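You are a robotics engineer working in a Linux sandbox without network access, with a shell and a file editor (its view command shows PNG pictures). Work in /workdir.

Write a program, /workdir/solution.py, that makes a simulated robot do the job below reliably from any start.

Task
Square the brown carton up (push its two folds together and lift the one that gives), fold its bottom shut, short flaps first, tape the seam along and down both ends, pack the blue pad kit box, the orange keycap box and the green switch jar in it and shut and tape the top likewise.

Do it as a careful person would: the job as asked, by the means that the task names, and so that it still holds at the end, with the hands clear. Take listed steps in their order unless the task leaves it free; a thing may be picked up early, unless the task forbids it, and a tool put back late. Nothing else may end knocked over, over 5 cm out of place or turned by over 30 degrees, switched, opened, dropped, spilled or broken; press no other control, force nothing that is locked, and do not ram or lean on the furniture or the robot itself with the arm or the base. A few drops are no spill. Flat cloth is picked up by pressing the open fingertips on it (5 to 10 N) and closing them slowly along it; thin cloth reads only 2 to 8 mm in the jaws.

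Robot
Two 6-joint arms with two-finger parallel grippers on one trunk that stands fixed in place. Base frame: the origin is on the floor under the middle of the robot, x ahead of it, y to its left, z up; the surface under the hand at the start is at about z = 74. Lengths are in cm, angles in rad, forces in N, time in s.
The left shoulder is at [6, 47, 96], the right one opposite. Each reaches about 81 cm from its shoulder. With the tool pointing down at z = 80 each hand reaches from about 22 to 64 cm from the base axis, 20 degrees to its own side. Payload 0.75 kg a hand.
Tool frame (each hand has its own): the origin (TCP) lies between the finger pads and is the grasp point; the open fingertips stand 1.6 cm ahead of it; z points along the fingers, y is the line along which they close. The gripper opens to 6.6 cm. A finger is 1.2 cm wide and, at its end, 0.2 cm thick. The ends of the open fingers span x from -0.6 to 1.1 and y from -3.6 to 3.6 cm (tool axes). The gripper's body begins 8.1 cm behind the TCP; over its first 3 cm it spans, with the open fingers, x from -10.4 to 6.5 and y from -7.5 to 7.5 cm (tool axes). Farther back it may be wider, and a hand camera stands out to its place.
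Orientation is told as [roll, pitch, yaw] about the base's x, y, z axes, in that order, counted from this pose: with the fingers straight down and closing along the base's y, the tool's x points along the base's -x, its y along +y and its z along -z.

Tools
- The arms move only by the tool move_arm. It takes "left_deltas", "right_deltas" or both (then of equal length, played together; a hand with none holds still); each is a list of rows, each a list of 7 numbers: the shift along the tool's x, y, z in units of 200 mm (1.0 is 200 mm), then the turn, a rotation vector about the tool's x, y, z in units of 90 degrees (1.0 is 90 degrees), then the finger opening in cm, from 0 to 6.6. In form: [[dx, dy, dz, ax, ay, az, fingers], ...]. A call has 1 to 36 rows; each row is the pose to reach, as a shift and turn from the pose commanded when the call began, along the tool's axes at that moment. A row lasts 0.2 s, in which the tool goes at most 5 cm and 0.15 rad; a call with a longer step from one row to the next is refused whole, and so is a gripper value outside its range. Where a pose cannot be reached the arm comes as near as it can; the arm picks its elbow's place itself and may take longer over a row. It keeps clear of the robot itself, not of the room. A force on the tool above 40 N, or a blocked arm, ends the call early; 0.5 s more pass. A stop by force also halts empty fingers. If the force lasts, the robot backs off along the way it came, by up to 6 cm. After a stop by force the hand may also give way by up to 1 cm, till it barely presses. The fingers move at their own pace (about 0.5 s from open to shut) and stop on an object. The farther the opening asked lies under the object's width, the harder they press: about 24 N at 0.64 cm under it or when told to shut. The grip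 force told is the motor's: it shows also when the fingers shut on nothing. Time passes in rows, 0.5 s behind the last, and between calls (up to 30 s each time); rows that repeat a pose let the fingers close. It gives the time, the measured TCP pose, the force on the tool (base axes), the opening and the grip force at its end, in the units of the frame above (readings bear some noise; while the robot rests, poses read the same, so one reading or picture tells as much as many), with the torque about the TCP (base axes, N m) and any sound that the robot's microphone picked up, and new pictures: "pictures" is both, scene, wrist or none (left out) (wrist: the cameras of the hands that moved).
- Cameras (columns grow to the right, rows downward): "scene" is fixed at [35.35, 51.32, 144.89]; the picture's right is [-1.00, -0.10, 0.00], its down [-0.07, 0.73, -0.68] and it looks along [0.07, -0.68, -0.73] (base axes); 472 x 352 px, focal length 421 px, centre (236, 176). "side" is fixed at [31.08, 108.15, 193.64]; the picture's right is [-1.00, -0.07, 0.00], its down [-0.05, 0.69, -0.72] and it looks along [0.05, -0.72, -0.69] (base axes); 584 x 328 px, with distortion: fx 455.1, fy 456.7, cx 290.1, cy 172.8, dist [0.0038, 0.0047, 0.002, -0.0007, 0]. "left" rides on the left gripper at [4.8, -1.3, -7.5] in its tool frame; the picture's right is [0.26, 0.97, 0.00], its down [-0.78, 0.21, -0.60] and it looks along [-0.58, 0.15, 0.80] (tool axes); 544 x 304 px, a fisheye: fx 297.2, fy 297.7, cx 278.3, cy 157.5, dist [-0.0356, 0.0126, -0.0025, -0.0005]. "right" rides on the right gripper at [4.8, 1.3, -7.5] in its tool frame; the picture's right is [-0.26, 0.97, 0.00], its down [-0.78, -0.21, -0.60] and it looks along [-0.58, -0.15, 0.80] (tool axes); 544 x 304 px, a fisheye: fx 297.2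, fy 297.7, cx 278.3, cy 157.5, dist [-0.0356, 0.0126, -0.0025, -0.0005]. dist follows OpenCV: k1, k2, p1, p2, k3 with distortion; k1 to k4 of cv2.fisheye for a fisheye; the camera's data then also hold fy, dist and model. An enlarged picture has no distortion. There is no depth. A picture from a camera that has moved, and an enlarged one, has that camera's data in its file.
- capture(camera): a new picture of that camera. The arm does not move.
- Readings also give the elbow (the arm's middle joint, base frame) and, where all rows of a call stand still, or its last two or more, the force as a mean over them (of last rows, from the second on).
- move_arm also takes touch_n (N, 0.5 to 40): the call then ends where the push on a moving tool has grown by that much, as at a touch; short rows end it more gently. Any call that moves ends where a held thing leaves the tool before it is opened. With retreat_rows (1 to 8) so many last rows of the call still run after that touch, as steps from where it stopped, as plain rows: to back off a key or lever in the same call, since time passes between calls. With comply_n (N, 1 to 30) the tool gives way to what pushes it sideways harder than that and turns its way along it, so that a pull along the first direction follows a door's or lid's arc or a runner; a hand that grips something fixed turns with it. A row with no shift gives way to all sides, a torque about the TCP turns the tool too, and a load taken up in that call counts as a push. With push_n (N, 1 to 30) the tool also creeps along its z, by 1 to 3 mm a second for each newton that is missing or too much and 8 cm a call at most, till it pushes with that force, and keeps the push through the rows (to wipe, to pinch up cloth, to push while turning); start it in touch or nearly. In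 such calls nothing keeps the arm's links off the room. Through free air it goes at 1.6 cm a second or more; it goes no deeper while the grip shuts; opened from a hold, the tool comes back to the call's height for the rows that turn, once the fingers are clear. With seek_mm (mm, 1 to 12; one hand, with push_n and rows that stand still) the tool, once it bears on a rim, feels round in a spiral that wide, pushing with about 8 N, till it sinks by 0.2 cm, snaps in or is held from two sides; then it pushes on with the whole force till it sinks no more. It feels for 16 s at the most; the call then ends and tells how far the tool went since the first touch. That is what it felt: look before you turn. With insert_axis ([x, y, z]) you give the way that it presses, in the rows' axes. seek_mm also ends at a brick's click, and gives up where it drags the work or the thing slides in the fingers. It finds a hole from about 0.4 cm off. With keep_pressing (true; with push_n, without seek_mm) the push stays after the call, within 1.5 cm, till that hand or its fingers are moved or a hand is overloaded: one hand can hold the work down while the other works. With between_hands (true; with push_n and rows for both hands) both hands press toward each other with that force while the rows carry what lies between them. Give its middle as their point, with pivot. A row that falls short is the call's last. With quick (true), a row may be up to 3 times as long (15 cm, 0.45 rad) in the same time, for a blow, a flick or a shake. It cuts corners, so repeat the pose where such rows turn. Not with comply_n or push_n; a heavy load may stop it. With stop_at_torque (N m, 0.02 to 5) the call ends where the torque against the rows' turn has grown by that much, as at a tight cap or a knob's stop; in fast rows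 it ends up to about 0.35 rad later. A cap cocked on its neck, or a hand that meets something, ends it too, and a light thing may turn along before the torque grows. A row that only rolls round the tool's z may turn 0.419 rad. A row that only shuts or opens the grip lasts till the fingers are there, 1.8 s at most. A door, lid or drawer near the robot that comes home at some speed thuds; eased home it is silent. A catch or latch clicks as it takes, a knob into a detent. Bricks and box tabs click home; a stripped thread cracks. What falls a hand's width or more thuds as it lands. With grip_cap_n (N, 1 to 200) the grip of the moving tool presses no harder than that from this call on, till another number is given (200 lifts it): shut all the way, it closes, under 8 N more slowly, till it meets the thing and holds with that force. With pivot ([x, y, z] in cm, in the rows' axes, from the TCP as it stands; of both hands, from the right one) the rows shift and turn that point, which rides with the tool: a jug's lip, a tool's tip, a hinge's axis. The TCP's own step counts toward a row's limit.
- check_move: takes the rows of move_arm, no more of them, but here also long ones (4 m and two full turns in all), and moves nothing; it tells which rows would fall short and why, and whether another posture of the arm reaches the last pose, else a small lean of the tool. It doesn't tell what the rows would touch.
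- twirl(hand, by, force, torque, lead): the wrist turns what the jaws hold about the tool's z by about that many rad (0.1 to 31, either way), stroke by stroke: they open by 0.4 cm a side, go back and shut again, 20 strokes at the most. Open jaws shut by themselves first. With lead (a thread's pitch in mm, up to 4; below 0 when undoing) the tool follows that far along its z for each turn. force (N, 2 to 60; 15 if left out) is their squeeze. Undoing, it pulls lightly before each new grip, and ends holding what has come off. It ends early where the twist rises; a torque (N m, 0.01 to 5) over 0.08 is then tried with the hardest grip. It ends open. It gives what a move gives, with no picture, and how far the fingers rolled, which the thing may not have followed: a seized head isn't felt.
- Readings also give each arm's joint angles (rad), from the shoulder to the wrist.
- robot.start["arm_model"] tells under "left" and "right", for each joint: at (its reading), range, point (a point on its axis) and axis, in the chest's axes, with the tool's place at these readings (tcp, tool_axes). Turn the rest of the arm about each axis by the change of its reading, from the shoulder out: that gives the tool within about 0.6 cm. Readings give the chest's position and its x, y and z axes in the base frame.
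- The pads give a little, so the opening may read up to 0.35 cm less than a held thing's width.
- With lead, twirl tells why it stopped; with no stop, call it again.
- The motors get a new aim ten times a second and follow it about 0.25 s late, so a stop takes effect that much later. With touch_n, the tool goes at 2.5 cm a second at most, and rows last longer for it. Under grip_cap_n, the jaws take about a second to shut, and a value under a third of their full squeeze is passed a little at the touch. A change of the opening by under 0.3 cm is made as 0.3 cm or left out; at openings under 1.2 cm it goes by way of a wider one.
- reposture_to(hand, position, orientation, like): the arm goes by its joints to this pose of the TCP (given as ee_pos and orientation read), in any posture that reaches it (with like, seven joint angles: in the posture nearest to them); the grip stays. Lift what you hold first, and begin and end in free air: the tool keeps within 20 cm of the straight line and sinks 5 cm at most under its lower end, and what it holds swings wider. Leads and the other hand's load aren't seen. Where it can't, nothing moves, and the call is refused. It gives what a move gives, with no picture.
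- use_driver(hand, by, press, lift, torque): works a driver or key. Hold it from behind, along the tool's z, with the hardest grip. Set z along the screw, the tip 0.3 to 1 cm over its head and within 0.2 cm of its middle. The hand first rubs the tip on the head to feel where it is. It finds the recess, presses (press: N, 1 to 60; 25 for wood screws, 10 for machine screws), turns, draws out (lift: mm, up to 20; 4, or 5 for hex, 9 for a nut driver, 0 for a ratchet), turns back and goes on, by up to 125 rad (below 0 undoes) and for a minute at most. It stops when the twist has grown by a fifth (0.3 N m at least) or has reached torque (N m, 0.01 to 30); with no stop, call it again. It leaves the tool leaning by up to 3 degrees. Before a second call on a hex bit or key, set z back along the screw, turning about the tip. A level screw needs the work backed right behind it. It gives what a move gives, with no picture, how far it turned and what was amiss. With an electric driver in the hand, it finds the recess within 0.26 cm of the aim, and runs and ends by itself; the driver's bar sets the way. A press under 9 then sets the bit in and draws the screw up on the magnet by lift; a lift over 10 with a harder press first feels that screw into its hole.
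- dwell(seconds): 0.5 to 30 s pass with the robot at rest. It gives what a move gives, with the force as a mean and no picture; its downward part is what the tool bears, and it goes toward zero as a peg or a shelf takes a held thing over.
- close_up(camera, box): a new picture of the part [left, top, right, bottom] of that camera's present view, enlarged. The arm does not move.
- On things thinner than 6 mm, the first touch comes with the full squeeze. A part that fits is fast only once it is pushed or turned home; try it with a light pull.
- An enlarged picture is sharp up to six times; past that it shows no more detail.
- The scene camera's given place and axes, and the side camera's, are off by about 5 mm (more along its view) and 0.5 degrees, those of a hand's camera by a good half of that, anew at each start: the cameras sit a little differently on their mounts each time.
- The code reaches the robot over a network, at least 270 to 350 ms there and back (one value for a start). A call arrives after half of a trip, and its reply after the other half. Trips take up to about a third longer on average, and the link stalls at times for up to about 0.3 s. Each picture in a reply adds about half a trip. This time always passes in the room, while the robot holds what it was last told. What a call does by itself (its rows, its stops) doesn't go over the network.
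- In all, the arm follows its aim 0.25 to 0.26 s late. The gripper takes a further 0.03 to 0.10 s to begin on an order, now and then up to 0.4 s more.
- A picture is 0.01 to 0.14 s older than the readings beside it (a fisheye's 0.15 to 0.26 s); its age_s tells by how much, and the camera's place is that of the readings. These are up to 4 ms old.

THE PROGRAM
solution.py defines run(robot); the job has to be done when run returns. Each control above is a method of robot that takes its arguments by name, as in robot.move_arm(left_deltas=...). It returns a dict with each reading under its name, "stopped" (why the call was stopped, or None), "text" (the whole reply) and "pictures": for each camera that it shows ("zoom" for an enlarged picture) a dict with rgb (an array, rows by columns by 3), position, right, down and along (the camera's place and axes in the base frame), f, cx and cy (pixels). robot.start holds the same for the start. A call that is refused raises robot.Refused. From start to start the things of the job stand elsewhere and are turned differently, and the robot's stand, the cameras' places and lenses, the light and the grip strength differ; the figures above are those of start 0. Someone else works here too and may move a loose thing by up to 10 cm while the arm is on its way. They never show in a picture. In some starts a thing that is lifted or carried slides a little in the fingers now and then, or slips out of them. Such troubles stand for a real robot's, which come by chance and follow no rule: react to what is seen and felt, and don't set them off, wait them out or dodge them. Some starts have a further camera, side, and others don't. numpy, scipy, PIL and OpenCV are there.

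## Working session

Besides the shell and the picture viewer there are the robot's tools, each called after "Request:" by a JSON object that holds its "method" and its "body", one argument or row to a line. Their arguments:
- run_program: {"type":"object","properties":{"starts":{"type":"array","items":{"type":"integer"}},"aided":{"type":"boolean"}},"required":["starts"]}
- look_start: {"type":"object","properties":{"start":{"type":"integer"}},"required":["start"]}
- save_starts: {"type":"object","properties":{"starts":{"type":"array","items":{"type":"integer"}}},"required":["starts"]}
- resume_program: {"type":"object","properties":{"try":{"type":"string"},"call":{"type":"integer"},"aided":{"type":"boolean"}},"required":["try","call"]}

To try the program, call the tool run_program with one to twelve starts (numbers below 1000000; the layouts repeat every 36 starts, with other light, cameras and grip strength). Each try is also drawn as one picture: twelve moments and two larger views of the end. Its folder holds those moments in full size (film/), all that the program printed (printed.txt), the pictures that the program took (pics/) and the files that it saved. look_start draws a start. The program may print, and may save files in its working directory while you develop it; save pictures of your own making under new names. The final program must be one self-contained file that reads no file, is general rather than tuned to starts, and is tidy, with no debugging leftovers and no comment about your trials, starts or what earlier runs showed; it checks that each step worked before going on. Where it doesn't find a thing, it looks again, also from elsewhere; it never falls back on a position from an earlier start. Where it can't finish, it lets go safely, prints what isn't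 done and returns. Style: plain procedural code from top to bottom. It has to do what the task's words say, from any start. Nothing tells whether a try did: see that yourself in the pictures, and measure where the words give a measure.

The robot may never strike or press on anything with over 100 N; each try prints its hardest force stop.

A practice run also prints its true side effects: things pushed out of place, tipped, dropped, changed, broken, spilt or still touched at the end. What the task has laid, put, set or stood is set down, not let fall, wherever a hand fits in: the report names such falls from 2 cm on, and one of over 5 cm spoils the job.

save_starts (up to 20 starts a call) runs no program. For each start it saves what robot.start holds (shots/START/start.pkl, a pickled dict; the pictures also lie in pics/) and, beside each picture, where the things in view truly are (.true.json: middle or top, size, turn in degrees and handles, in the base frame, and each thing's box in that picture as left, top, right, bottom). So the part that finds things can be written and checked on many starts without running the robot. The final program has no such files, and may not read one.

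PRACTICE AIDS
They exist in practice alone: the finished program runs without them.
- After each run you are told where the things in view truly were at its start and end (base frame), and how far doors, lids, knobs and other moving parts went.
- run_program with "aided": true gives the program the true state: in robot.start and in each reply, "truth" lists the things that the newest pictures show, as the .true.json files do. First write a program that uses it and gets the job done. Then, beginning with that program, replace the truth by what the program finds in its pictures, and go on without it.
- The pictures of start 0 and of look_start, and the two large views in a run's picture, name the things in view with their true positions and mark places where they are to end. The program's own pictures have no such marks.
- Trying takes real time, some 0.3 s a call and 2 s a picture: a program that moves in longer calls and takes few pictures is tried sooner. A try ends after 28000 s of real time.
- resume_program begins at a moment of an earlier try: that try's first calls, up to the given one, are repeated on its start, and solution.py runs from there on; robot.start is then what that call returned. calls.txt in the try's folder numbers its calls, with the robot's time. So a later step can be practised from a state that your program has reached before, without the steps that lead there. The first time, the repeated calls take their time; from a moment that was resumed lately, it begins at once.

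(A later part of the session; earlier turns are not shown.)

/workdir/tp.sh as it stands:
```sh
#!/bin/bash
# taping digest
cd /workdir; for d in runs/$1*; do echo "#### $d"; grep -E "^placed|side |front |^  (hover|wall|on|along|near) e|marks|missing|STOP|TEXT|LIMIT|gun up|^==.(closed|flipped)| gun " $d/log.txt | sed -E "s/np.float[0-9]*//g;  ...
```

```bash
cd /workdir; ls runs/069_start112/ runs/069_start112/film; grep -n "" runs/069_start112/calls.txt | sed -n 1475,1505p | cut -c1-200; for d in runs/069*; do stat -c '%n %w %y' $d/log.txt; done
```

```text
runs/069_start112/:
calls.txt
data
film
film.png
log.txt
pics
printed.txt
s01_closed.png
s02_closed.png
s03_closed.png
s04_closed.png
s05_closed.png
s06_closed.png
solution.py
state

runs/069_start112/film:
00_0s.png
01_1756s.png
02_1907s.png
03_2186s.png
04_2236s.png
05_2385s.png
06_2437s.png
07_2529s.png
08_2586s.png
09_2655s.png
10_2667s.png
11_2688s.png
1475:1475 2609.7 s move_arm
1476:1476 2610.8 s reposture_to
1477:1477 2612.7 s move_arm
1478:1478 2613.8 s move_arm
1479:1479 2614.2 s capture
1480:1480 2614.7 s capture
1481:1481 2615.3 s capture
1482:1482 2616.9 s move_arm
1483:1483 2617.2 s capture
1484:1484 2617.8 s capture
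1485:1485 2618.4 s capture
1486:1486 2620.4 s move_arm
1487:1487 2622.6 s move_arm
1488:1488 2623.9 s move_arm
1489:1489 2626.4 s move_arm
1490:1490 2631.3 s move_arm
1491:1491 2632.8 s move_arm
1492:1492 2634.0 s move_arm
1493:1493 2635.1 s move_arm
1494:1494 2636.1 s move_arm
1495:1495 2639.2 s move_arm
1496:1496 2640.7 s move_arm
1497:1497 2642.2 s move_arm
1498:1498 2645.4 s move_arm
1499:1499 2646.8 s move_arm
1500:1500 2648.4 s move_arm
1501:1501 2651.7 s move_arm
1502:1502 2652.9 s reposture_to
1503:1503 2654.0 s reposture_to
1504:1504 2654.3 s capture
1505:1505 2654.9 s capture
runs/069_start112/log.txt 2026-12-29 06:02:56.899141126 +0000 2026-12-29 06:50:34.339012802 +0000
runs/069_start113/log.txt 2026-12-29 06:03:04.627140779 +0000 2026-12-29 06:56:00.666998147 +0000
runs/069_start117/log.txt 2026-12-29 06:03:04.891140767 +0000 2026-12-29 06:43:51.971030871 +0000
runs/069_start118/log.txt 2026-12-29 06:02:57.543141097 +0000 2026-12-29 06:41:42.547036684 +0000
runs/069_start119/log.txt 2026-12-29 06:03:00.219140977 +0000 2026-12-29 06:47:00.823022390 +0000
runs/069_start120/log.txt 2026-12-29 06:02:59.983140987 +0000 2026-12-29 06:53:14.079288722 +0000
```

```bash
cd /workdir; for d in runs/06[6-9]*; do echo "## $d"; grep -E "^  (in|down) l|^   left|inside" $d/log.txt | sed -E "s/np.float[0-9]*//g; s/array//g; s/ +/ /g; s/\[ /[/g; s/-0\. /0 /g; s/\.([] ])/\1/g" | grep -vE "inside" | cut -c1-150; done | head -90
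```

```text
## runs/066_start111
 left ['blue', 'gree'] {'blue': (([-10 , 27 , 1.9]), -71), 'oran': (([9.6, 25.2, 1.3]), 61), 'gree': (([11.9, 13.8, 2.3]), -13)}
 in l p=[40.3 -5.2 81 ] err=[0.1 0 1 ] F=[-8 10 -1] o=5.35 g=10.0
 down l p=[40.6 -5.5 79.3] err=[0 -0.3 1 ] F=[-9 11 0] o=5.35 g=11.5
 left ['gree'] {'blue': (([5.8, 0.2, 2.6]), 1), 'oran': (([8 , 25.1, 1.3]), 63), 'gree': (([10.5, 13.8, 2.3]), -11)}
## runs/066_start112
## runs/066_start113
## runs/066_start114
 left ['blue', 'gree'] {'blue': (([-4.4, 33.7, 1.9]), 58), 'oran': (([10.1, 29.1, 1.3]), -31), 'gree': (([19.5, 26.6, 2.2]), 14)}
 in l p=[40 -4.8 81.1] err=[0.2 -0.2 1.1] F=[-8 11 -2] o=5.33 g=10.3
 down l p=[40.3 -5.1 79.5] err=[0.1 -0.5 1.2] F=[-8 11 2] o=5.33 g=9.4
 left ['gree'] {'blue': (([6.4, -0.5, 2.6]), 0), 'oran': (([9.9, 29.1, 1.3]), -31), 'gree': (([19.3, 26.7, 2.2]), 14)}
 in l p=[34.5 -3.9 80.3] err=[0 0.3 0.1] F=[1 -3 2] o=4.86 g=10.1
 down l p=[34.5 -4 79 ] err=[0 0.2 0.5] F=[-5 8 8] o=4.86 g=9.9
 left [] {'blue': (([6.4, -0.5, 2.6]), 0), 'oran': (([9.8, 29.1, 1.3]), -31), 'gree': (([-0.1, -2.1, 2.6]), -62)}
## runs/066_start115
## runs/066_start116
## runs/067_start111
## runs/068_start111
## runs/069_start112
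 in l p=[33.8 -1.9 81.8] err=[1.2 -0.1 1.8] F=[9 -9 8] o=5.33 g=10.8
 down l p=[33.3 -2.2 81 ] err=[1 -0.5 2.7] F=[5 0 17] o=5.4 g=11.7
## runs/069_start113
 in l p=[33.4 -2.7 94.5] err=[0 0 0] F=[-7 8 -1] o=5.54 g=9.1
 down l p=[33.1 -4.1 94.3] err=[0 0 0] F=[-3 6 1] o=5.51 g=11.7
 left ['blue', 'oran', 'gree'] {'blue': (([-4.1, 0.3, 19.8]), -2), 'oran': (([9.4, 23.1, 1.3]), 55), 'gree': (([-2.8, 27.1, 2.3]), 29)}
 in l p=[41.2 -4.6 94.5] err=[0 0 0] F=[-6 9 -2] o=4.83 g=12.8
 down l p=[41.3 -7.2 94.4] err=[0 0 0] F=[2 -2 3] o=4.81 g=12.4
 left ['oran', 'gree'] {'blue': (([-4.9, -0.7, 19.8]), -1), 'oran': (([4.9, -1.3, 19.2]), 3), 'gree': (([-0.9, 25.5, 2.3]), 27)}
## runs/069_start117
 in l p=[30.7 -1.2 79 ] err=[-0.1 0.4 -1.1] F=[11 -15 -7] o=5.34 g=9.6
 down l p=[30.7 -1.4 78.4] err=[0.1 0.1 0.1] F=[8 -8 6] o=5.34 g=9.9
 left ['blue', 'oran', 'gree'] {'blue': (([-6.4, 0 , 2.6]), 3), 'oran': (([-1.5, 27 , 1.3]), 32), 'gree': (([11 , 22.4, 2.2]), 27)}
 in l p=[40.8 -5.9 79.2] err=[0 -0.2 0.1] F=[-11 13 2] o=4.67 g=9.9
 down l p=[41.1 -6.2 77.8] err=[0 -0.3 0.4] F=[-11 13 5] o=4.67 g=9.9
 left ['oran', 'gree'] {'blue': (([-6.5, 0 , 2.6]), 4), 'oran': (([5.6, 0.1, 2 ]), 3), 'gree': (([10.5, 21.9, 2.2]), 27)}
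 in l p=[36.2 -4.4 80.3] err=[-0.1 0 0.1] F=[2 -2 2] o=4.9 g=9.5
 down l p=[36.2 -4.4 78.7] err=[-0.1 0 0.2] F=[0 0 4] o=4.9 g=10.0
 left ['gree'] {'blue': (([-6.7, 0.1, 2.6]), 3), 'oran': (([6 , 0.1, 2 ]), 1), 'gree': (([0.1, -1.9, 2.6]), -51)}
## runs/069_start118
 in l p=[30.5 -3.3 79.6] err=[0.3 0 -0.4] F=[7 -12 -6] o=5.34 g=10.0
 down l p=[30.4 -3.3 78.7] err=[0.4 0 0.4] F=[1 1 3] o=5.34 g=9.1
 left ['blue', 'oran', 'gree'] {'blue': (([-6.5, 0.6, 2.6]), 2), 'oran': (([5.7, 28.4, 1.3]), 54), 'gree': (([13.7, 34.7, 2.3]), 66)}
 in l p=[41.4 -5.3 80.2] err=[0.3 -0.2 1 ] F=[-8 11 2] o=4.69 g=9.5
 down l p=[41.6 -5.6 78.5] err=[0.1 -0.5 1.1] F=[-10 10 3] o=4.69 g=9.5
 left ['oran', 'gree'] {'blue': (([-6.5, 0.5, 2.6]), 2), 'oran': (([6.3, -0.1, 2 ]), 0), 'gree': (([13.5, 34.6, 2.3]), 66)}
 in l p=[36 -5.3 80.1] err=[0.1 -0.1 -0.1] F=[1 0 3] o=4.88 g=10.0
 down l p=[36.1 -5.6 79.5] err=[0.2 -0.5 1.1] F=[0 0 12] o=4.88 g=9.4
 left ['gree'] {'blue': (([-6.5, 0.5, 2.6]), 2), 'oran': (([6.3, -0.1, 2 ]), 0), 'gree': (([0.4, -2 , 2.6]), -13)}
## runs/069_start119
## runs/069_start120
 in l p=[26.1 -2.5 80.6] err=[0.3 -0.1 0.6] F=[5 -9 -4] o=5.33 g=10.0
 down l p=[26 -2.5 79.2] err=[0.4 -0.2 0.9] F=[1 -1 2] o=5.36 g=9.7
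 left ['blue', 'oran', 'gree'] {'blue': (([-6.1, -0.2, 2.6]), 2), 'oran': (([9.4, 27.4, 1.3]), 59), 'gree': (([15.5, 34.6, 2.3]), 75)}
 in l p=[36.4 -4.9 79.1] err=[0.2 0 0 ] F=[-6 9 0] o=4.72 g=10.1
 down l p=[36.6 -5.1 77.7] err=[0.2 -0.1 0.3] F=[-7 10 5] o=4.72 g=9.4
 left ['oran', 'gree'] {'blue': (([-6 , -0.2, 2.6]), 1), 'oran': (([6.1, 0 , 2 ]), 0), 'gree': (([15.1, 35 , 2.3]), 75)}
 in l p=[30.5 -4.4 80.1] err=[0.1 0 -0.1] F=[0 -1 3] o=4.86 g=10.0
 down l p=[30.7 -4.7 79.6] err=[0.3 -0.3 1.1] F=[-2 4 13] o=4.86 g=10.4
 left ['gree'] {'blue': (([-6.4, -0.1, 2.6]), 1), 'oran': (([6.2, 0 , 2 ]), 0), 'gree': (([0.2, -2.2, 2.6]), -8)}
```

```bash
cd /workdir; ./tp.sh 069_start112 118; ./tp.sh 069_start117 118
```

```text
#### runs/069_start112
 #3 gun (([58 , -61.7]), -5) None
aside blue [36.3 4.6] [38.4 25 ]
aside oran [46.8 7.4] [52 20.6]
aside gree [57.1 4.1] [58.9 28 ]
placed? [1 -0.8 0 ] 0
placed? [0.1 0.1 0 ] -4
 #24 gun (([58.4, -62.3]), -5) err [-0.3 -0.5] 0
 #25 gun (([59.8, -62.1]), -4) err [1.1 -0.3] 1
 #26 gun (([60.4, -62 ]), -4) err [1.7 -0.2] 1
 gun up r p=[57.9 -63.8 96.9] err=[-0.1 -0.1 -0.7] o=2.18 g=24.6
 LIMIT 423 right ['far'] [58 -63.6 100.1] [-0.31, 0.79, 0.54, 0.0, 1.81, 2.91] 59.7
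 LIMIT 424 right ['far'] [58.1 -62.8 103 ] [-0.3, 0.87, 0.28, 0.01, 1.98, 2.83] 60.5
 #27 side 0.80 [15.2 -1.7 1.2 4.3 17.1] 0.65 err [-0.2 1 0.2 1.6 0.5]
 #28 front [14.9 -0.9 1.5 1.1 17.6] 0.40 err [-0.5 -0.5 0.1 2.9 0.2]
 #29 front [14.6 0.2 1.5 -1.1 17.5] 0.41 err [-0.7 -0.5 0.3 2.1 0 ]
 hover e=[0 0.1 -0.1] roller [15.6 0.4 1.1 -2 17.8] box [0.1 0.1 0 ]
 wall e=[2.5 -0.8 -0.8] roller [13 -0.3 -8.5 0.2 15.4] box [0.1 0.1 0 ]
 TEXT 466 heard: rip, rip
 on e=[0.3 -0.1 2.3] roller [10.9 0.7 1 -2.7 14.2] box [0.2 0 0 ]
 #30 front [9.7 0.4 1.3 -0.8 12.5] 0.52 err [-1.2 -0.3 0.4 1.9 -1.7]
 TEXT 474 heard: rip
 along e=[0.5 0 2 ] roller [6.5 -0.3 0.9 -1.4 18 ] box [0.2 0 0 ]
 TEXT 478 heard: rip, rip, rip, rip
 along e=[0.6 0 2.1] roller [-6.2 -1.1 0.9 -0.2 16.4] box [0.2 0.4 0 ]
 TEXT 481 heard: rip
 TEXT 484 heard: rip
 near e=[-1.7 -0.3 -1.1] roller [-12.6 0.8 -4.4 6.8 64.1] box [2.4 0.7 5.4]
 TEXT 487 heard: rip
 TEXT 490 heard: rip
 TEXT 493 heard: snap
 #30 gun (([58 , -61.7]), -5) err [0.3 -0.2] -1
 marks 0.76 24 6 0 0 | 78 78 79 80 81 81 82 81 75 69 67 65 64 61 58 55 51 47 41 35 53 76 76 70 | 70 64 62 57
missing ['far end']
== closed call 524 t=872
placed? [2.1 0.1 0 ] 3
placed? [2.2 0.1 0 ] 0
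placed? [1.5 0.5 0 ] 0
placed? [1.9 0.3 0 ] -1
 #37 gun (([57.4, -61.9]), -3) err [-0.3 -0.4] 1
 #38 gun (([59.1, -61.7]), -3) err [1.4 -0.2] 1
 #39 gun (([59.5, -61.7]), -3) err [1.8 -0.2] 1
 gun up r p=[56.9 -63.2 97.1] err=[-0.1 0.1 -0.5] o=2.18 g=24.4
 LIMIT 619 right ['far'] [57 -63.3 102.6] [-0.31, 0.75, 0.52, 0.0, 1.87, 2.89] 59.8
 LIMIT 620 right ['far'] [57 -62.5 102.9] [-0.3, 0.72, 0.58, 0.01, 1.83, 2.8] 59.5
 #40 side 0.38 [14.7 -1.8 0.2 4.4 17.7] 0.53 err [1.1 -2 -0.8 8 1.5]
 #41 side 0.30 [14.3 -0.3 -0.2 0 16 ] 0.54 err [0.6 -0.5 -1.2 3.5 -0.3]
 #42 side 0.37 [14.7 -1.8 0.1 3.7 18.6] 0.49 err [1.3 -2.3 -1.2 7.9 2.2]
 #43 side 0.28 [14.2 -1.4 0.3 4.2 16.1] 0.60 err [0.8 -1.5 -0.4 7.6 0.4]
 #44 side 0.38 [14.7 -1.9 0.5 4.8 17.4] 0.59 err [1.2 -2 -0.9 8.4 1.1]
 #44 gun (([58 , -61.7]), -5) err [-0.2 0.2] -1
 marks 0.79 17 1 0 0 | 82 79 78 79 80 80 81 82 77 71 69 67 65 62 58 55 51 46 40 33 53 76 75 73 | 84 84 75 75
missing ['far end']
== closed call 701 t=1182
placed? [2.1 0.3 0 ] -1
placed? [1.9 0.3 0 ] -1
placed? [1.8 0.6 0 ] -1
placed? [1.8 0.2 0 ] -1
 #51 gun (([58 , -62.2]), -4) err [-0.2 -0.3] 0
 #52 gun (([59.6, -62.1]), -4) err [1.4 -0.2] 0
 #53 gun (([59.9, -62.1]), -3) err [1.7 -0.2] 1
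 gun up r p=[57.7 -63.8 96.8] err=[0.2 0 -0.8] o=2.26 g=23.7
 LIMIT 796 right ['far'] [57.6 -63.7 100.1] [-0.31, 0.75, 0.6, 0.0, 1.78, 2.89] 59.3
 LIMIT 797 right ['far'] [57.6 -63 102.9] [-0.3, 0.79, 0.44, 0.01, 1.9, 2.8] 60.1
 #54 side 0.33 [13.7 -2.1 2.7 5 15.7] 0.35 err [-0.4 2.4 0.3 -1.7 -0.6]
 #55 side 0.24 [13.5 -2.5 2.2 6.2 15.4] 0.34 err [-0.5 2 0.6 -1.1 -0.7]
 #56 side 0.38 [13.5 -2 0.6 5.1 15.7] 0.39 err [-0.7 2.9 -1 -2.2 -0.7]
 #57 side 0.38 [14 -1.7 1.1 5.7 15.6] 0.46 err [0 2.6 -0.9 -1 -0.4]
 #58 side 0.29 [13.6 -2.4 1.7 6.1 15.5] 0.38 err [-0.5 1.9 -0.1 -0.6 -0.8]
 #58 gun (([58 , -61.7]), -5) err [0.6 -0.1] -1
 marks 0.8 17 0 0 0 | 81 79 79 79 80 81 82 82 77 71 68 66 63 60 56 52 47 42 35 27 50 76 75 74 | 81 81 79 78
missing ['far end']
== closed call 878 t=1497
placed? [1.5 0.7 0 ] -1
placed? [1.2 0.6 0 ] -1
 #62 gun (([57.1, -62 ]), -3) err [-0.3 -0.4] 1
 #63 gun (([58.8, -61.8]), -3) err [1.4 -0.2] 1
 #64 gun (([58.2, -61.7]), -3) err [0.8 -0.1] 1
 gun up r p=[56.6 -63.3 97 ] err=[-0.1 0 -0.6] o=2.18 g=24.5
 LIMIT 923 right ['far'] [56.7 -63.4 102.6] [-0.31, 0.73, 0.57, 0.0, 1.85, 2.89] 59.6
 #65 side 0.20 [15.1 -2.2 1 3.7 17.6] 0.59 err [-0.1 0.1 -0.3 1.6 0.8]
 #66 side 0.21 [15 -2.4 0.9 4.4 17.3] 0.65 err [-0.1 -0.4 0 2.3 0.5]
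 #67 side 0.50 [14.9 -2 0.8 5.2 18 ] 0.50 err [0 -0.3 -0.2 3.7 1.6]
 #68 side 0.34 [14.4 0.1 1.8 -0.2 15.9] 0.50 err [-0.8 2 0.8 -1.6 -0.5]
 #69 side 0.22 [14.9 -2.3 0.8 6 17.7] 0.49 err [0 -0.5 -0.2 4.6 1.3]
 #69 gun (([58 , -61.7]), -5) err [0.3 -0.3] 0
 marks 0.81 18 0 0 0 | 77 78 78 79 81 81 82 82 76 69 67 64 61 58 55 50 44 38 30 21 44 73 73 74 | 79 80 75 75
missing ['far end']
== closed call 1006 t=1718
placed? [1.4 0.6 0 ] -1
 #72 gun (([57.3, -61.9]), -4) err [-0.4 -0.5] 1
 #73 gun (([59 , -61.7]), -4) err [1.3 -0.3] 1
 #74 gun (([59.4, -61.7]), -4) err [1.7 -0.3] 1
 gun up r p=[56.7 -63.3 96.9] err=[-0.2 0 -0.7] o=2.26 g=24.0
 LIMIT 1037 right ['far'] [56.9 -63.2 102.6] [-0.31, 0.74, 0.54, 0.0, 1.86, 2.91] 59.7
 LIMIT 1038 right ['far'] [56.9 -62.5 102.9] [-0.3, 0.71, 0.59, 0.01, 1.83, 2.82] 59.4
 #75 side 0.86 [14.7 -3.2 1 7.6 16.6] 0.52 err [-0.6 0.6 -0.2 2.3 0.2]
 #76 side 0.67 [15.5 -1.8 1.4 4.4 19.4] 0.55 err [0.1 -1.1 -0.4 5.8 1.8]
 #77 front [14.5 0.6 1.6 -2.8 17.1] 0.48 err [-0.1 -0.2 -0.2 1.8 1.6]
 #78 front [14.8 0.1 1.6 -0.7 17.7] 0.43 err [0.2 -0.4 0 1.4 2.2]
 hover e=[0.1 0 -0.1] roller [14.5 0.5 1.6 -1.3 15.1] box [0.7 -0.4 0.8]
 wall e=[2.6 -1.1 -0.9] roller [13.1 0.3 -8.1 -0.1 15.4] box [0.7 -0.8 0.8]
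 on e=[0.2 -0.2 1.9] roller [9.7 1.5 1.1 -3.6 11.5] box [0.7 -0.8 0.8]
 #79 front [9 1.5 1 -3 11.1] 0.51 err [-0.4 0.3 -0.1 -0.1 0 ]
 TEXT 1099 heard: rip, rip
 along e=[0.6 -0.2 2 ] roller [4.4 1 1.1 -4.4 11.9] box [0.7 -0.8 0.8]
 TEXT 1103 heard: rip, rip, rip, rip
 along e=[0.4 -0.1 2.1] roller [-8.2 0.6 1.1 -3.6 11.5] box [0.7 -0.5 0.8]
 TEXT 1106 heard: rip
 near e=[-0.9 -0.1 -0.9] roller [-12.6 1.9 -2.5 6.5 67.7] box [4.3 -0.7 5.3]
 TEXT 1118 heard: snap
 #79 gun (([58 , -61.7]), -5) err [0.1 0 ] -2
 LIMIT 1138 right ['far'] [47.5 -16.4 107.4] [0.49, 0.67, 0.56, 0.42, 1.91, -0.95] 59.6
 LIMIT 1140 right ['far'] [54.5 -20.9 100.5] [0.33, 0.99, 0.21, 0.53, 2.0, -1.33] 60.7
 marks 0.57 0 0 0 0 | 81 80 80 80 79 78 77 76 75 74 72 70 69 67 64 61 58 55 52 49 63 79 78 78 | 62 56 61 54
missing ['far end']
== closed call 1148 t=1992
placed? [5 -0.8 0 ] 5
 LIMIT 1148 right ['far'] [54 -20.4 101.2] [0.32, 0.93, 0.33, 0.58, 1.94, -1.28] 60.4
placed? [4.8 -0.2 0 ] 0
placed? [4.8 -0.2 0 ] 0
placed? [4.8 -0.3 0 ] 0
 #86 gun (([57.7, -62.1]), -3) err [-0.2 -0.4] 0
 #87 gun (([59.3, -62 ]), -3) err [1.4 -0.3] 0
 #88 gun (([59.7, -61.9]), -2) err [1.8 -0.2] 1
 gun up r p=[57.3 -63.5 96.8] err=[-0.1 0.1 -0.8] o=2.18 g=23.9
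 LIMIT 1243 right ['far'] [57.3 -63.5 102.6] [-0.31, 0.8, 0.44, 0.0, 1.91, 2.88] 60.1
 LIMIT 1244 right ['far'] [57.4 -62.8 102.8] [-0.3, 0.76, 0.5, 0.01, 1.87, 2.79] 59.9
 #89 side 0.58 [14.2 -2.1 0.4 5.6 15.5] 0.53 err [-0.6 0.8 -0.6 0.8 -0.5]
 #90 side 0.69 [15.6 -1.7 1.7 4.1 19 ] 0.60 err [-0.2 -0.9 -0.5 4.5 0.3]
 #91 front [15.1 0.7 1.6 -3.4 18 ] 0.41 err [0.2 -0.4 -0.4 0.5 0.1]
 #92 front [14.7 0 1.6 -0.5 17.4] 0.55 err [0 -0.4 -0.2 0.2 0.2]
 hover e=[0.1 -0.1 0 ] roller [14.9 0.5 1.8 -0.8 17.8] box [1.2 -0.4 0.3]
 wall e=[2.9 -1.4 -0.8] roller [13.1 -0.8 -8.1 1.5 16.4] box [1.1 -0.1 0.3]
 TEXT 1296 heard: rip, rip
 TEXT 1297 heard: rip, rip
 on e=[0.1 -0.1 1.9] roller [9.3 0.1 0.9 -0.5 11.7] box [1.1 0 0.3]
 #93 front [8.9 -0.1 1.1 -0.2 11.2] 0.45 err [-0.3 -0.1 0.1 0.3 -0.5]
 TEXT 1305 heard: rip
 along e=[0.6 -0.2 1.8] roller [4.3 -0.6 1 0.4 13.3] box [1.1 0 0.3]
 TEXT 1308 heard: rip
 TEXT 1309 heard: rip, rip, rip
 along e=[0.6 -0.2 1.9] roller [-8.3 -1 1 0.7 12.3] box [1.1 0.2 0.3]
 TEXT 1312 heard: rip
 near e=[-0.9 0.1 -0.8] roller [-12.6 1.4 -1.9 10.7 68.9] box [4.2 0.2 6 ]
 TEXT 1324 heard: snap
 #93 gun (([58 , -61.7]), -5) err [0.3 0.1] -1
 LIMIT 1344 right ['far'] [46.7 -17.2 108.5] [0.49, 0.62, 0.6, 0.39, 1.92, -0.88] 59.3
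 LIMIT 1346 right ['far'] [58.1 -21.2 100.5] [0.3, 1.02, 0.21, 0.52, 2.01, -1.39] 64.0
 LIMIT 1347 right ['far'] [55.4 -22.2 99 ] [0.3, 1.02, 0.21, 0.52, 1.99, -1.39] 60.6
 marks 0.82 4 20 20 0 | 80 80 79 79 78 77 77 78 78 77 74 73 72 71 70 68 66 64 61 57 66 77 76 76 | 30 31 25 22
missing ['far end']
== closed call 1354 t=2383
 LIMIT 1354 right ['far'] [54.8 -21.6 98.8] [0.3, 1.0, 0.28, 0.58, 1.97, -1.34] 60.5
== flipped call 1368 t=2421
placed? [1.3 -0.5 0 ] -8
placed? [2.1 0.2 0 ] -2
placed? [2.2 0.3 0 ] -2
placed? [2.1 0.4 0 ] -2
#### runs/069_start117
 #3 gun (([48.2, -52.5]), -11) None
aside blue [32.2 11.5] [32 25.6]
placed? [0.4 0.2 0 ] 2
placed? [0.2 -0.1 0 ] -7
placed? [0.4 0.2 0 ] -7
placed? [0.3 0.3 0 ] -6
placed? [0.1 0.3 0 ] -5
 #17 gun (([48.3, -52.5]), -11) err [0.3 -0.4] 0
 #18 gun (([49.3, -52.1]), -13) err [1.3 0 ] -2
 #19 gun (([49.3, -52.5]), -14) err [1.3 -0.4] -3
 gun up r p=[47.6 -53.8 96.7] err=[-0.2 0 -0.9] o=2.18 g=32.9
 #20 side 0.90 [16.1 -1.2 3 3.1 20 ] 0.70 err [0 0.5 0.3 0.9 -0.1]
 #21 front [14.8 -0.2 1.2 -0.4 17.4] 0.49 err [-0.3 -0.1 0.2 0.4 -0.1]
 #22 front [14.7 -0.1 1.4 -0.7 17.8] 0.46 err [-0.5 -0.5 0.1 0.3 -0.6]
 hover e=[-0.1 0 0 ] roller [15 0.2 1.1 0.3 17.9] box [-0.2 -0.1 0.5]
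 wall e=[3 -1 -0.7] roller [12.9 -0.2 -8.6 1.9 15 ] box [-0.2 -0.1 0.5]
 TEXT 367 heard: rip, rip
 TEXT 368 heard: rip
 on e=[0.9 -0.2 2.4] roller [11.2 0.5 0.9 -0.7 14.8] box [-0.2 -0.1 0.5]
 on e=[0.2 -0.2 2.4] roller [9.5 0.3 0.9 0.1 12.2] box [-0.2 -0.1 0.5]
 #23 front [8.6 0.2 0.9 -0.1 10.7] 0.53 err [-0.7 0 0 -0.4 -0.9]
 TEXT 380 heard: rip, rip
 along e=[0.5 -0.1 2.4] roller [3.7 0.4 1 -1.6 11.9] box [-0.2 -0.1 0.5]
 TEXT 384 heard: rip, rip, rip, rip
 along e=[0.4 -0.1 2.5] roller [-9.4 0.5 1 -2 10.7] box [-0.1 0.1 0.5]
 TEXT 390 heard: rip
 near e=[-2 -0.3 -0.9] roller [-12.5 2.3 -4.7 4.1 65.4] box [1.7 0.6 5.8]
 TEXT 393 heard: snap
 TEXT 396 heard: rip
 TEXT 399 heard: snap
 #23 gun (([48.2, -52.5]), -11) err [-0.5 0.6] 3
 marks 0.84 23 25 24 25 | 88 87 86 85 85 84 83 81 80 79 78 76 74 72 69 66 63 72 81 82 80 79 78 78 | 86 84 85 80
missing []
== closed call 428 t=729
== flipped call 441 t=766
placed? [1.1 -0.5 0 ] -12
placed? [1.2 0.1 0 ] -7
placed? [1.4 0.3 0 ] -9
placed? [1.3 0.1 0 ] -8
 inside blue [1.1 34.6 11.1]
 inside oran [34.4 24.6 8.5]
 inside gree [16.9 17.9 0 ]
placed? [1.6 -0.9 0 ] -1
placed? [1.8 -0.3 0 ] -1
placed? [1.8 -0.3 0 ] -1
placed? [1.9 -0.2 0 ] -1
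 #53 gun (([49 , -53.5]), -14) err [0.3 -0.4] 0
 #54 gun (([49.8, -53.4]), -16) err [1.1 -0.3] -2
 #55 gun (([49.9, -53.5]), -16) err [1.2 -0.4] -2
 gun up r p=[48.1 -54.8 96.5] err=[-0.2 0 -1.1] o=2.18 g=32.1
 #56 side 0.93 [15.8 -1.8 2.9 4.5 20.5] 0.65 err [0 0 0.1 2.1 0.3]
 #57 front [14.6 -0.3 1.5 0.4 17.2] 0.47 err [-0.3 -0.2 0.2 2.2 0.3]
 #58 front [14.5 -0.1 1.6 -0.2 17.1] 0.43 err [-0.4 -0.2 0.3 1.6 0.4]
 hover e=[0 -0.1 0.1] roller [14.8 0 1.2 -1.2 17.1] box [0 0.5 0.4]
 wall e=[3 -1.2 -0.6] roller [12.9 -0.8 -8.6 0.6 14.8] box [-0.1 0.4 0.4]
 TEXT 904 heard: rip, snap, rip, rip
 TEXT 905 heard: rip, rip
 on e=[1.7 -0.5 0.4] roller [12.6 -0.3 -1.1 -1.7 16.4] box [-0.1 0.4 0.4]
 TEXT 908 heard: rip
 on e=[0.2 0.5 2.5] roller [9.3 0.3 0.8 -0.3 11.2] box [-0.1 0.4 0.4]
 #59 front [9.2 0.1 0.9 1.6 11.8] 0.59 err [-0.1 -0.2 0.1 1.9 0.6]
 TEXT 917 heard: rip, rip, rip
 along e=[0.4 0.3 2.5] roller [3.6 0.3 0.9 -3.6 11.5] box [-0.1 0.4 0.4]
 TEXT 921 heard: rip, rip, rip, rip
 along e=[0.1 0.4 2.5] roller [-9.9 0.8 0.9 -4.5 9.9] box [-0.1 0.4 0.4]
 TEXT 927 heard: rip
 near e=[-1.5 -0.1 -0.8] roller [-12.6 0.5 -4.3 0.4 65.5] box [1.7 0.5 2.7]
 TEXT 933 heard: snap
 #59 gun (([48.2, -52.5]), -11) err [0.5 0 ] 4
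 marks 0.88 28 27 27 27 | 87 85 84 83 82 82 82 81 80 79 77 75 74 72 69 66 62 72 83 82 81 80 80 81 | 25 21 18 5
missing ['near end']
== closed call 964 t=1628
placed? [3.7 -0.4 0 ] 0
placed? [3.6 -0.4 0 ] 0
placed? [3.6 -0.5 0 ] -1
placed? [3.6 -0.5 0 ] -3
 #66 gun (([48.2, -52.4]), -15) err [0.5 0.1] 0
 #67 gun (([48.9, -52.8]), -16) err [1.2 -0.3] -1
 #68 gun (([49.1, -52.9]), -16) err [1.4 -0.4] -1
 gun up r p=[47.2 -54 96.8] err=[-0.2 0.2 -0.8] o=2.18 g=32.0
 #69 side 0.29 [15.7 0.5 1.9 -3.2 19.8] 0.73 err [-0.4 -0.1 -0.3 0.1 -0.2]
 #70 side 0.34 [15.9 0.1 1.6 -2.1 21.1] 0.47 err [0.2 -0.5 -0.6 1 1.5]
 #71 side 0.38 [15.9 0.3 1.8 -2.6 20.8] 0.68 err [0 0 0 0.4 1.3]
 #72 side 0.11 [15.4 0.7 2 -3.4 19.5] 0.74 err [-0.4 0.1 0.2 -0.3 0 ]
 #73 side 0.33 [16.1 0.1 2.1 -1.8 21.1] 0.64 err [0.1 -0.4 0 1.3 1.6]
 #73 gun (([48.2, -52.5]), -11) err [-0.2 0.6] 4
 marks 0.89 26 27 27 26 | 90 85 84 84 83 82 82 81 79 77 75 73 71 68 65 61 57 51 65 81 80 80 79 79 | 31 23 19 5
missing ['near end']
== closed call 1143 t=1934
placed? [3.7 -0.8 0 ] -3
placed? [3.6 -0.6 0 ] -3
placed? [3.6 -0.7 0 ] -4
placed? [3.6 -1 0 ] -5
 #80 gun (([48.8, -52.9]), -15) err [0.4 0.2] 0
 #81 gun (([49.6, -53.4]), -16) err [1.2 -0.3] -1
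 #82 gun (([49.7, -53.5]), -16) err [1.3 -0.4] -1
 gun up r p=[47.7 -54.8 96.6] err=[-0.3 -0.1 -1 ] o=2.18 g=32.3
 #83 side 0.60 [15 0.5 3.8 0.8 16.2] 0.61 err [-0.6 2.5 1.3 -1.7 -3.4]
 #84 side 0.55 [15.3 -1.1 1.5 4.9 19.8] 0.71 err [-0.2 1.4 1.8 3.5 -1 ]
 #85 front [14.8 -1.9 0.8 6.2 17.8] 0.18 err [-0.4 -1 0.7 9.6 -1.8]
 #86 front [14.4 0.6 0.5 -4.2 16.9] 0.48 err [-0.8 0.1 0.7 3.6 -2.5]
 hover e=[0 -0.1 0.9] roller [15.3 0.3 0.8 -5.3 19.6] box [0.6 0.4 2 ]
 wall e=[3 -1.1 0.2] roller [13.1 -0.6 -8.9 -4 17.2] box [0.6 0.8 2 ]
 TEXT 1290 heard: rip
 TEXT 1291 heard: rip, rip
 on e=[1.7 -0.6 1.2] roller [12.6 -0.8 -1.5 -4.9 18.3] box [0.6 0.8 2 ]
 TEXT 1294 heard: rip, rip
 on e=[1.7 -0.5 1.1] roller [12.6 -0.7 -1.7 -4.9 18.3] box [0.6 0.8 2 ]
 TEXT 1298 heard: rip
 on e=[0.4 0.3 3.8] roller [10.2 0.7 1 -6.5 15 ] box [0.6 0.8 2 ]
 TEXT 1303 heard: snap
 #86 gun (([48.2, -52.5]), -11) err [-0.2 0.5] 4
 marks 0.9 28 26 27 27 | 87 85 83 82 83 83 81 80 78 76 75 72 70 68 65 61 57 68 82 81 80 80 79 79 | 30 23 20 8
missing []
== closed call 1331 t=2270
```

```bash
cd /workdir; python3 - <<'E'
import re
s=open('/tmp/src_bak5/c_job.py').read()
for n in ('shift_carton','stand_ready'):
    m=re.search(r'^def %s\(.*?\n(?=\n\n\S|\Z|def )'%n, s, re.S|re.M); print(m.group(0) if m else None)
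E
for r in 113 118 119 120; do echo "## $r"; grep -E "^placed|^==|squeeze|turned|marks" runs/069_start$r/log.txt | grep -vE "tube|cleared|hover|taped|shorts" | sed -E "s/ +/ /g; s/\[ /[/g; s/-0\. /0 /g; s/\.([] ])/\1/g; s/\|.*\|/|/" | cut -c1-110 | paste -sd';' | sed 's/placed? //g; s/ 0 \]/]/g'; done; grep -E "^==" runs/069_start117/log.txt | paste -sd' '
```

```text
def shift_carton(c, f, top, goal, g):
    """Takes the open carton by its right long flap and wall and sets it down where it should stand."""
    def grip(p, f, rise):
        return at(p, top + FLAP - BOARD - 7.5 + rise) - (WIDTH + BOARD) / 2 * np.cross(UP, f), axes(-UP, -f)

    travel(right=(*within_reach('right', *grip(c, f, 12)), OPEN))
    settle(['right'])
    move(right=[within_reach('right', *grip(c, f, 8)), grip(c, f, 0)], step=1.5)
    fingers(0, ['right'])
    move(right=[grip(c, f, 1.2), grip(goal, g, 1.2), grip(goal, g, -0.2)], step=1)
    fingers(4, ['right'])
    move(right=within_reach('right', *grip(goal, g, 13)))

def stand_ready(end):
    """Finds the open carton and sees that it stands on its work place."""
    goal, g, top = work_place(end)
    c, f = goal, g
    for last in (False, False, True):
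        c, f, *_ = find_standing(c, f, top, UPRIGHT)
        log('ready?', c - goal, round(heading(f) - heading(g)))  #dev
        if last or np.linalg.norm(c - goal) < 1.6 and abs(wrap(heading(f) - heading(g))) < 6:
            return c, f, top
        shift_carton(c, f, top, goal, g)
        c, f = goal, g

## 113
== standing call 255 t=407;[-2.6 0.9] 4;[-2.2 0.7] -3;[-1.6 0.5] -8;[-2.3 0.5] -15;== longs call 384 t=619;[-3.2 1.4] -23;[-3.4 1.5] -26;[-3.3 1.7] -26;[-3.2 1.8] -26; marks 0.59 2 2 1 1 | 94 93 87 15;== closed call 589 t=1008;[0.1 2.1] -9;[-1.4 1] -8;[-1 0.8] -9;[-0.9 0.7] -9; marks 0.68 28 28 30 28 | 93 85 77 4;== closed call 779 t=1360;[-1.1 1.6] -3;[-1.8 1.1] -8;[-1.8 1.1] -8;[-1.9 1.1] -9; marks 0.62 4 7 9 8 | 86 83 78 6;== closed call 974 t=1720;[-1.6 2] -6;[-2.3 1.3] -9;[-2.5 1.3] -9;[-2.3 1.3] -9; marks 0.6 5 4 5 5 | 92 92 89 4;== closed call 1158 t=2064;[-1.6 1.8] -7;[-2.1 1.2] -9;[-2 1.2] -10;[-2 1.1] -10; marks 0.54 1 1 0 0 | 90 81 74 0;== closed call 1330 t=2369;[-4.7 2.3] -10;[-5.2 2.4] -11;[-4.9 2.3] -12;[-5.2 2.5] -12; marks 0.68 28 28 27 27 | 85 83 81 7;== closed call 1508 t=2686; squeeze l p=[35 8.1 84.8] err=[2.4 1.6 0.3] F=[1 19 21] o=2.16 g=0.1; squeeze r p=[27.3 -10.1 84.3] err=[-0.2 -0.9] F=[-11 -28 8] o=2.35 g=4.1;squeeze: t=2702 c=[31.1 -1 86.6] az=159 w=[0 0 -1] baB=90 frB=90 leB=90 leW=91 riB=90 ; turned l p=[37.9 7.8 83.7] err=[2 2.4 -2 ] F=[6 13 1] o=2.16 g=0.1; turned r p=[32.4 -11.7 85.3] err=[-0.1 -0.9 -0.6] F=[-2 -12 6] o=2.24 g=0.0;turned: t=2715 c=[36.7 -2.1 87.6] az=169 w=[0 0.1 -1 ] baB=90 frB=90 leB=90 leW=91 riB=90 ;== flipped call 1520 t=2721;[1.2 0.6] 2;== spread call 1547 t=2763;== packed call 1615 t=2850
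## 118
== standing call 241 t=373;[0.6 0.6] 0;== longs call 353 t=525;[0.3 0.2] -1; marks 0.78 23 26 26 25 | 77 69 64 59;== closed call 481 t=752; squeeze l p=[38.8 3.8 84.6] err=[1.2 0.9 0.2] F=[-6 16 7] o=2.19 g=0.0; squeeze r p=[35.7 -14.4 84.3] err=[0.8 -1.1] F=[-9 -14 8] o=2.14 g=0.1;squeeze: t=770 c=[37.1 -5.5 86.6] az=170 w=[0 0 -1] baB=90 frB=90 leB=90 leW=90 riB=90 ; turned l p=[37.2 6.4 85.5] err=[1.4 1 -0.2] F=[4 7 0] o=2.23 g=0.4; turned r p=[33.3 -11.7 85.8] err=[0.9 -0.9 -0.1] F=[1 -6 3] o=2.19 g=0.5;turned: t=783 c=[35.8 -2.9 83.1] az=-9 w=[0 -0.1 1 ] baB=90 frB=90 leB=90 leW=89 riB=90 ;== flipped call 495 t=789;[0.8 -0.7] 5;== spread call 523 t=832;== packed call 575 t=897;== packed call 617 t=954;== packed call 660 t=1013;== longs call 784 t=1186;[0.8 -1.9] 9;[1.2 -0.8] 0;[1.3 -0.7] 0;[1.4 -0.7] 0; marks 0.79 24 24 27 26 | 0 0 0 3;== closed call 961 t=1488;[1.1 -1] -1;[1.5 -1.2] -1;[1.5 -1.3] -1;[1.6 -1.4] -1; marks 0.78 20 24 25 25 | 0 0 0 3;== closed call 1138 t=1781;[1.7 -1.3] -1;[1.7 -1.4] -1;[1.7 -1.5] -1;[1.9 -1.4] -1; marks 0.77 20 24 26 26 | 33 27 26 12;== closed call 1330 t=2134
## 119
== standing call 217 t=333;[-1.3 0.7] 3;[1.8 0.3] -5;[1.4 0.5] -7;[0.9 0.5] -7;== longs call 344 t=528;[0.2 1.7] -17;[0.1 1.4] -15;[0.2 1.3] -16;[0 1.3] -16; marks 0.95 23 23 22 23 | 1 0 0 0;== closed call 542 t=886;[2.2 -0.6] -15;[1.5 0.7] -15;[2.2 3.9] -17;[1.4 4.6] -14; marks 0.94 28 28 25 25 | 0 0 0 0;== closed call 751 t=1255;[2.4 -0.3] -4;[2 -0.2] -8;[2 2.7] -9;[1.9 2.8] -8;== closed call 934 t=1600;[3.9 1.1] -7;[2.5 1.9] -4;[2.2 2.9] -6;[0.9 0.6] -9;== closed call 1139 t=1965;[2.9 1.4] -10;[1.7 2.3] -6;[2.2 3.7] -10;[0.1 0.6] -10; marks 0.97 23 24 23 22 | 2 0 2 2;== closed call 1335 t=2296;[4.6 1.7] -14;[0.8 0.3] -7;[1.8 2.7] -13;[1.8 4.2] -13
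## 120
== standing call 249 t=399;[-1.6 0.5] 4;[-2 0.2] -2;[-1.7 0.3] -5;[-1.7 0.2] -8;== longs call 376 t=606;[-2 0.4] -14;[-0.4 0.4] -2; marks 0.66 20 22 22 21 | 0 0 0 0;== closed call 531 t=900;[-0.2 1.7] 2; marks 0.61 0 0 0 0 | 0 0 0 0;== closed call 662 t=1156;[0.3 2.8] 5;[-0.5 0.5] -1; marks 0.64 21 23 22 22 | 0 0 0 0;== closed call 792 t=1391;[-1.1 0.2] -1; marks 0.67 19 23 23 22 | 0 0 0 0;== closed call 927 t=1656;[-0.7 1.6] 1; marks 0.66 20 21 23 22 | 0 0 0 0;== closed call 1045 t=1867;[-1.5 1.5] 1;[-1.7 0.7] -1;[-1.7 0.7] -1;[-1.9 0.7] -2; marks 0.74 18 20 20 20 | 0 0 1 0;== closed call 1228 t=2196; squeeze l p=[37.8 4.6 84.5] err=[2.5 2.1] F=[-4 21 8] o=2.23 g=0.7; squeeze r p=[31.1 -14.6 84.1] err=[0.6 -1.2 -0.1] F=[-9 -22 -0] o=2.23 g=2.1;squeeze: t=2214 c=[34.5 -5.4 86.6] az=160 w=[0 0 -1] baB=90 frB=90 leB=90 leW=87 riB=90 ; turned l p=[38.4 7.5 85.5] err=[2.5 2.2 -0.2] F=[5 13 4] o=2.2 g=0.1; turned r p=[33.6 -12.3 85.5] err=[1.1 -1.5 -0.4] F=[2 -12 3] o=2.12 g=0.1;turned: t=2227 c=[33.4 -2.2 81.8] az=-15 w=[-0.1 0.1 1 ] baB=90 frB=90 leB=90 leW=87 riB=90 ;== flipped call 1242 t=2233;[-3.3 0.3] -1;[-3.1 1] -2;[-3.2 1] -1;[-3.2 1] -2;== spread call 1331 t=2399;== packed call 1382 t=2468;== packed call 1423 t=2527;== packed call 1464 t=2586;== longs call 1536 t=2691;[-5.4 -0.3] 2;[-5.1 1.6] 2;[-5 1.7] 1;[-5 1.8] 0
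== cleared call 61 t=83 == tube call 70 t=91 == tube call 91 t=128 == tube call 130 t=194 == tube call 171 t=266 == standing call 181 t=304 == shorts call 221 t=356 == longs call 247 t=393 == hover call 362 t=580 == taped call 398 t=684 == closed call 428 t=729 == flipped call 441 t=766 == spread call 534 t=937 == packed call 585 t=1003 == packed call 625 t=1061 == packed call 690 t=1146 == shorts call 723 t=1194 == longs call 769 t=1261 == hover call 899 t=1479 == taped call 935 t=1583 == closed call 964 t=1628 == closed call 1143 t=1934 == hover call 1285 t=2178 == taped call 1302 t=2228 == closed call 1331 t=2270
```

```bash
cd /workdir; cat vt.py | head -60; cat t25.py | head -30; cat build.py
```

```text
# offline vision test helpers
import sys,glob,pickle,time,os
from dm import montage
src=''.join(open(f'/workdir/src/{p}.py').read() for p in ('a_motion','b_vision','b_find','c_job') if os.path.exists(f'/workdir/src/{p}.py'))
exec(compile(src,'lib','exec'))
np.set_printoptions(precision=1,suppress=True,linewidth=200)
DOUBT={'scene':np.full(6,.3),'left':vec(2.5,2.5,2.5,.4,.4,.4),'right':vec(2.5,2.5,2.5,.4,.4,.4)}; DEV={}
_t=open('/workdir/src/b_truth.py').read()
import re
for fn in ('box_truth','shear','flap_truth'): exec(re.search(r'def %s\(.*?\n\n\n'%fn,_t,re.S).group(0))
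def runs(pat='06[45]_*'): return sorted(glob.glob('/workdir/runs/'+pat))
def files(run,pat): return sorted(glob.glob(f'{run}/data/*_{pat}.pkl'),key=lambda f:int(f.split('/')[-1].split('_')[0]))
def reply_of(d):
    r={'pictures':d['pics']}
    for h in HANDS:
        p,R=d['pose'][h]; r[h+'_ee_pos']=p; r[h+'_orientation']=Rot.from_matrix(R@DOWN_AXES).as_euler('xyz'); r[h+'_opening']=d['opening'][h]
    return r
def load(f,cams=None):
    d=pickle.load(open(f,'rb')); r=reply_of(d); S['reply']=r; S['mount']=d['mount']; S.setdefault('T',{}).update(d['truth'])
    d['views']=[make_view(c,r) for c in d['pics'] if not cams or c in cams]; d['tag']=f.split('/')[3][-3:]+' '+f.split('/')[-1][:-4]
    return d
def fresh(run):
    S.clear(); S.update(white={},T={},error={k:np.zeros(6) for k in DOUBT},doubt=dict(DOUBT))
    for f in files(run,'survey?'): load(f)
def draw(view,parts,colours=None,bg=None,crop=True):
    im=(view['rgb'] if bg is None else np.dstack([view[bg]*255]*3)).astype(np.uint8).copy(); im[view['clear']<.5]=(im[view['clear']<.5]*.5+np.array([0,0,70])).astype(np.uint8)
    im=cv2.resize(im,None,fx=2,fy=2); P=contours(view,parts); off,sure=match_edges(view,P,colours or ['brown']*len(parts),3)
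    for p,o,s,k in zip(P['pixels'],P['outer'],sure,off): cv2.circle(im,tuple(np.round(p*2+.5).astype(int)),2,((0,255,0) if o else (0,200,255)) if s>.2 and abs(k)<1.6 else ((255,0,0) if o else (255,0,255)),-1)
    if crop and len(P['pixels']):
        m=((P['pixels'].min(0)+P['pixels'].max(0))).astype(int); h=max(int(np.ptp(P['pixels'],axis=0).max())+30,60)
        im=cv2.resize(cv2.getRectSubPix(im,(2*h,2*h),tuple(m.astype(float))),(400,400),interpolation=cv2.INTER_AREA)
    return im
def true_carton(d):
    T=d['truth']; c,u,n,w=box_truth(T); th=shear(T)
    if abs(w[2])<.5: return lying,np.r_[(c-7.5*cos(th)*u)[:2],heading(u),th]
    f=way(-14+wrap(heading(u)+14,180)); sh=th if np.cross(u,n)[2]>0 else 180-th
    return standing,np.r_[c[:2],heading(f),sh,flap_truth(T,f),0 if w[2]<0 else 90]
def true_gun(d,f):
    g=d['truth'].get('red tape gun'); l=np.cross(UP,f); F=np.column_stack([f,l,UP]); e=F.T@(vec(*g['handles'][0])-vec(*g['centre']))
    le=np.degrees(np.arctan2(-e[0],e[2]))-10.6; side=np.degrees(np.arcsin(e[1]/9.35))
    return vec(*g['centre']),F@turn((1,0,0),-side)@turn((0,1,0),-le)@np.array([[0,1,0],[0,0,-1],[-1,0,0.]]),le,side
def calib(run):
    fresh(run); d=load(files(run,'tube')[0]); m,tr=true_carton(d); x,sh,E=fit(d['views'],m,BROWN,tr,vec(8,8,12,10),4); learn(d['views'],E)
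def reload(f,cams=None):
    d=pickle.load(open(f,'rb')); S.update({k:(dict(v) if isinstance(v,dict) else v) for k,v in d['S'].items() if v is not None}); S['gun']=d['gun']; return load(f,cams)
def nth(run,n): return glob.glob(f'/workdir/runs/{run}/data/{n:02d}_*.pkl')[0]
# rectified near/far wall per pass
from vt import *
T=[]
for run in runs(sys.argv[1]):
  for f in files(run,'untaped')[:int(sys.argv[2])]:
    d=reload(f); A=d['args']; V=d['views']; x=A['x']; x,sh,E=fit(V,standing,BROWN,x,vec(0,0,0,1,0,0,0,0,0),3); V=list(map(corrected,V,E))
    F=way(x[2]); wall=way(x[2]+x[3]); top=at(x,np.vstack(standing(x))[:,2].max()); ims=[]
    for v,s in zip(V,(-1,1)):
        u,w=np.meshgrid(np.linspace(8,-8,128),np.linspace(-4,9,104)); P=top+s*11.4*F+u[...,None]*wall-np.maximum(w,0)[...,None]*UP-s*np.maximum(-w,0)[...,None]*F
        im=sample(v['rgb'],project(v,P)); im=(255*(im/255)**.6).astype(np.uint8); im[[32,72],::6]=(0,255,0); ims.append(im)
    T.append((np.vstack(ims),d['tag'][:6]))
montage(T,int(sys.argv[3]),1.2)
import sys
parts=sys.argv[1:] or ['a_motion','b_vision','b_find','devhead','b_truth','c_job','d_main']
open('/workdir/solution.py','w').write(''.join(open(f'/workdir/src/{p}.py').read() for p in parts))
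```

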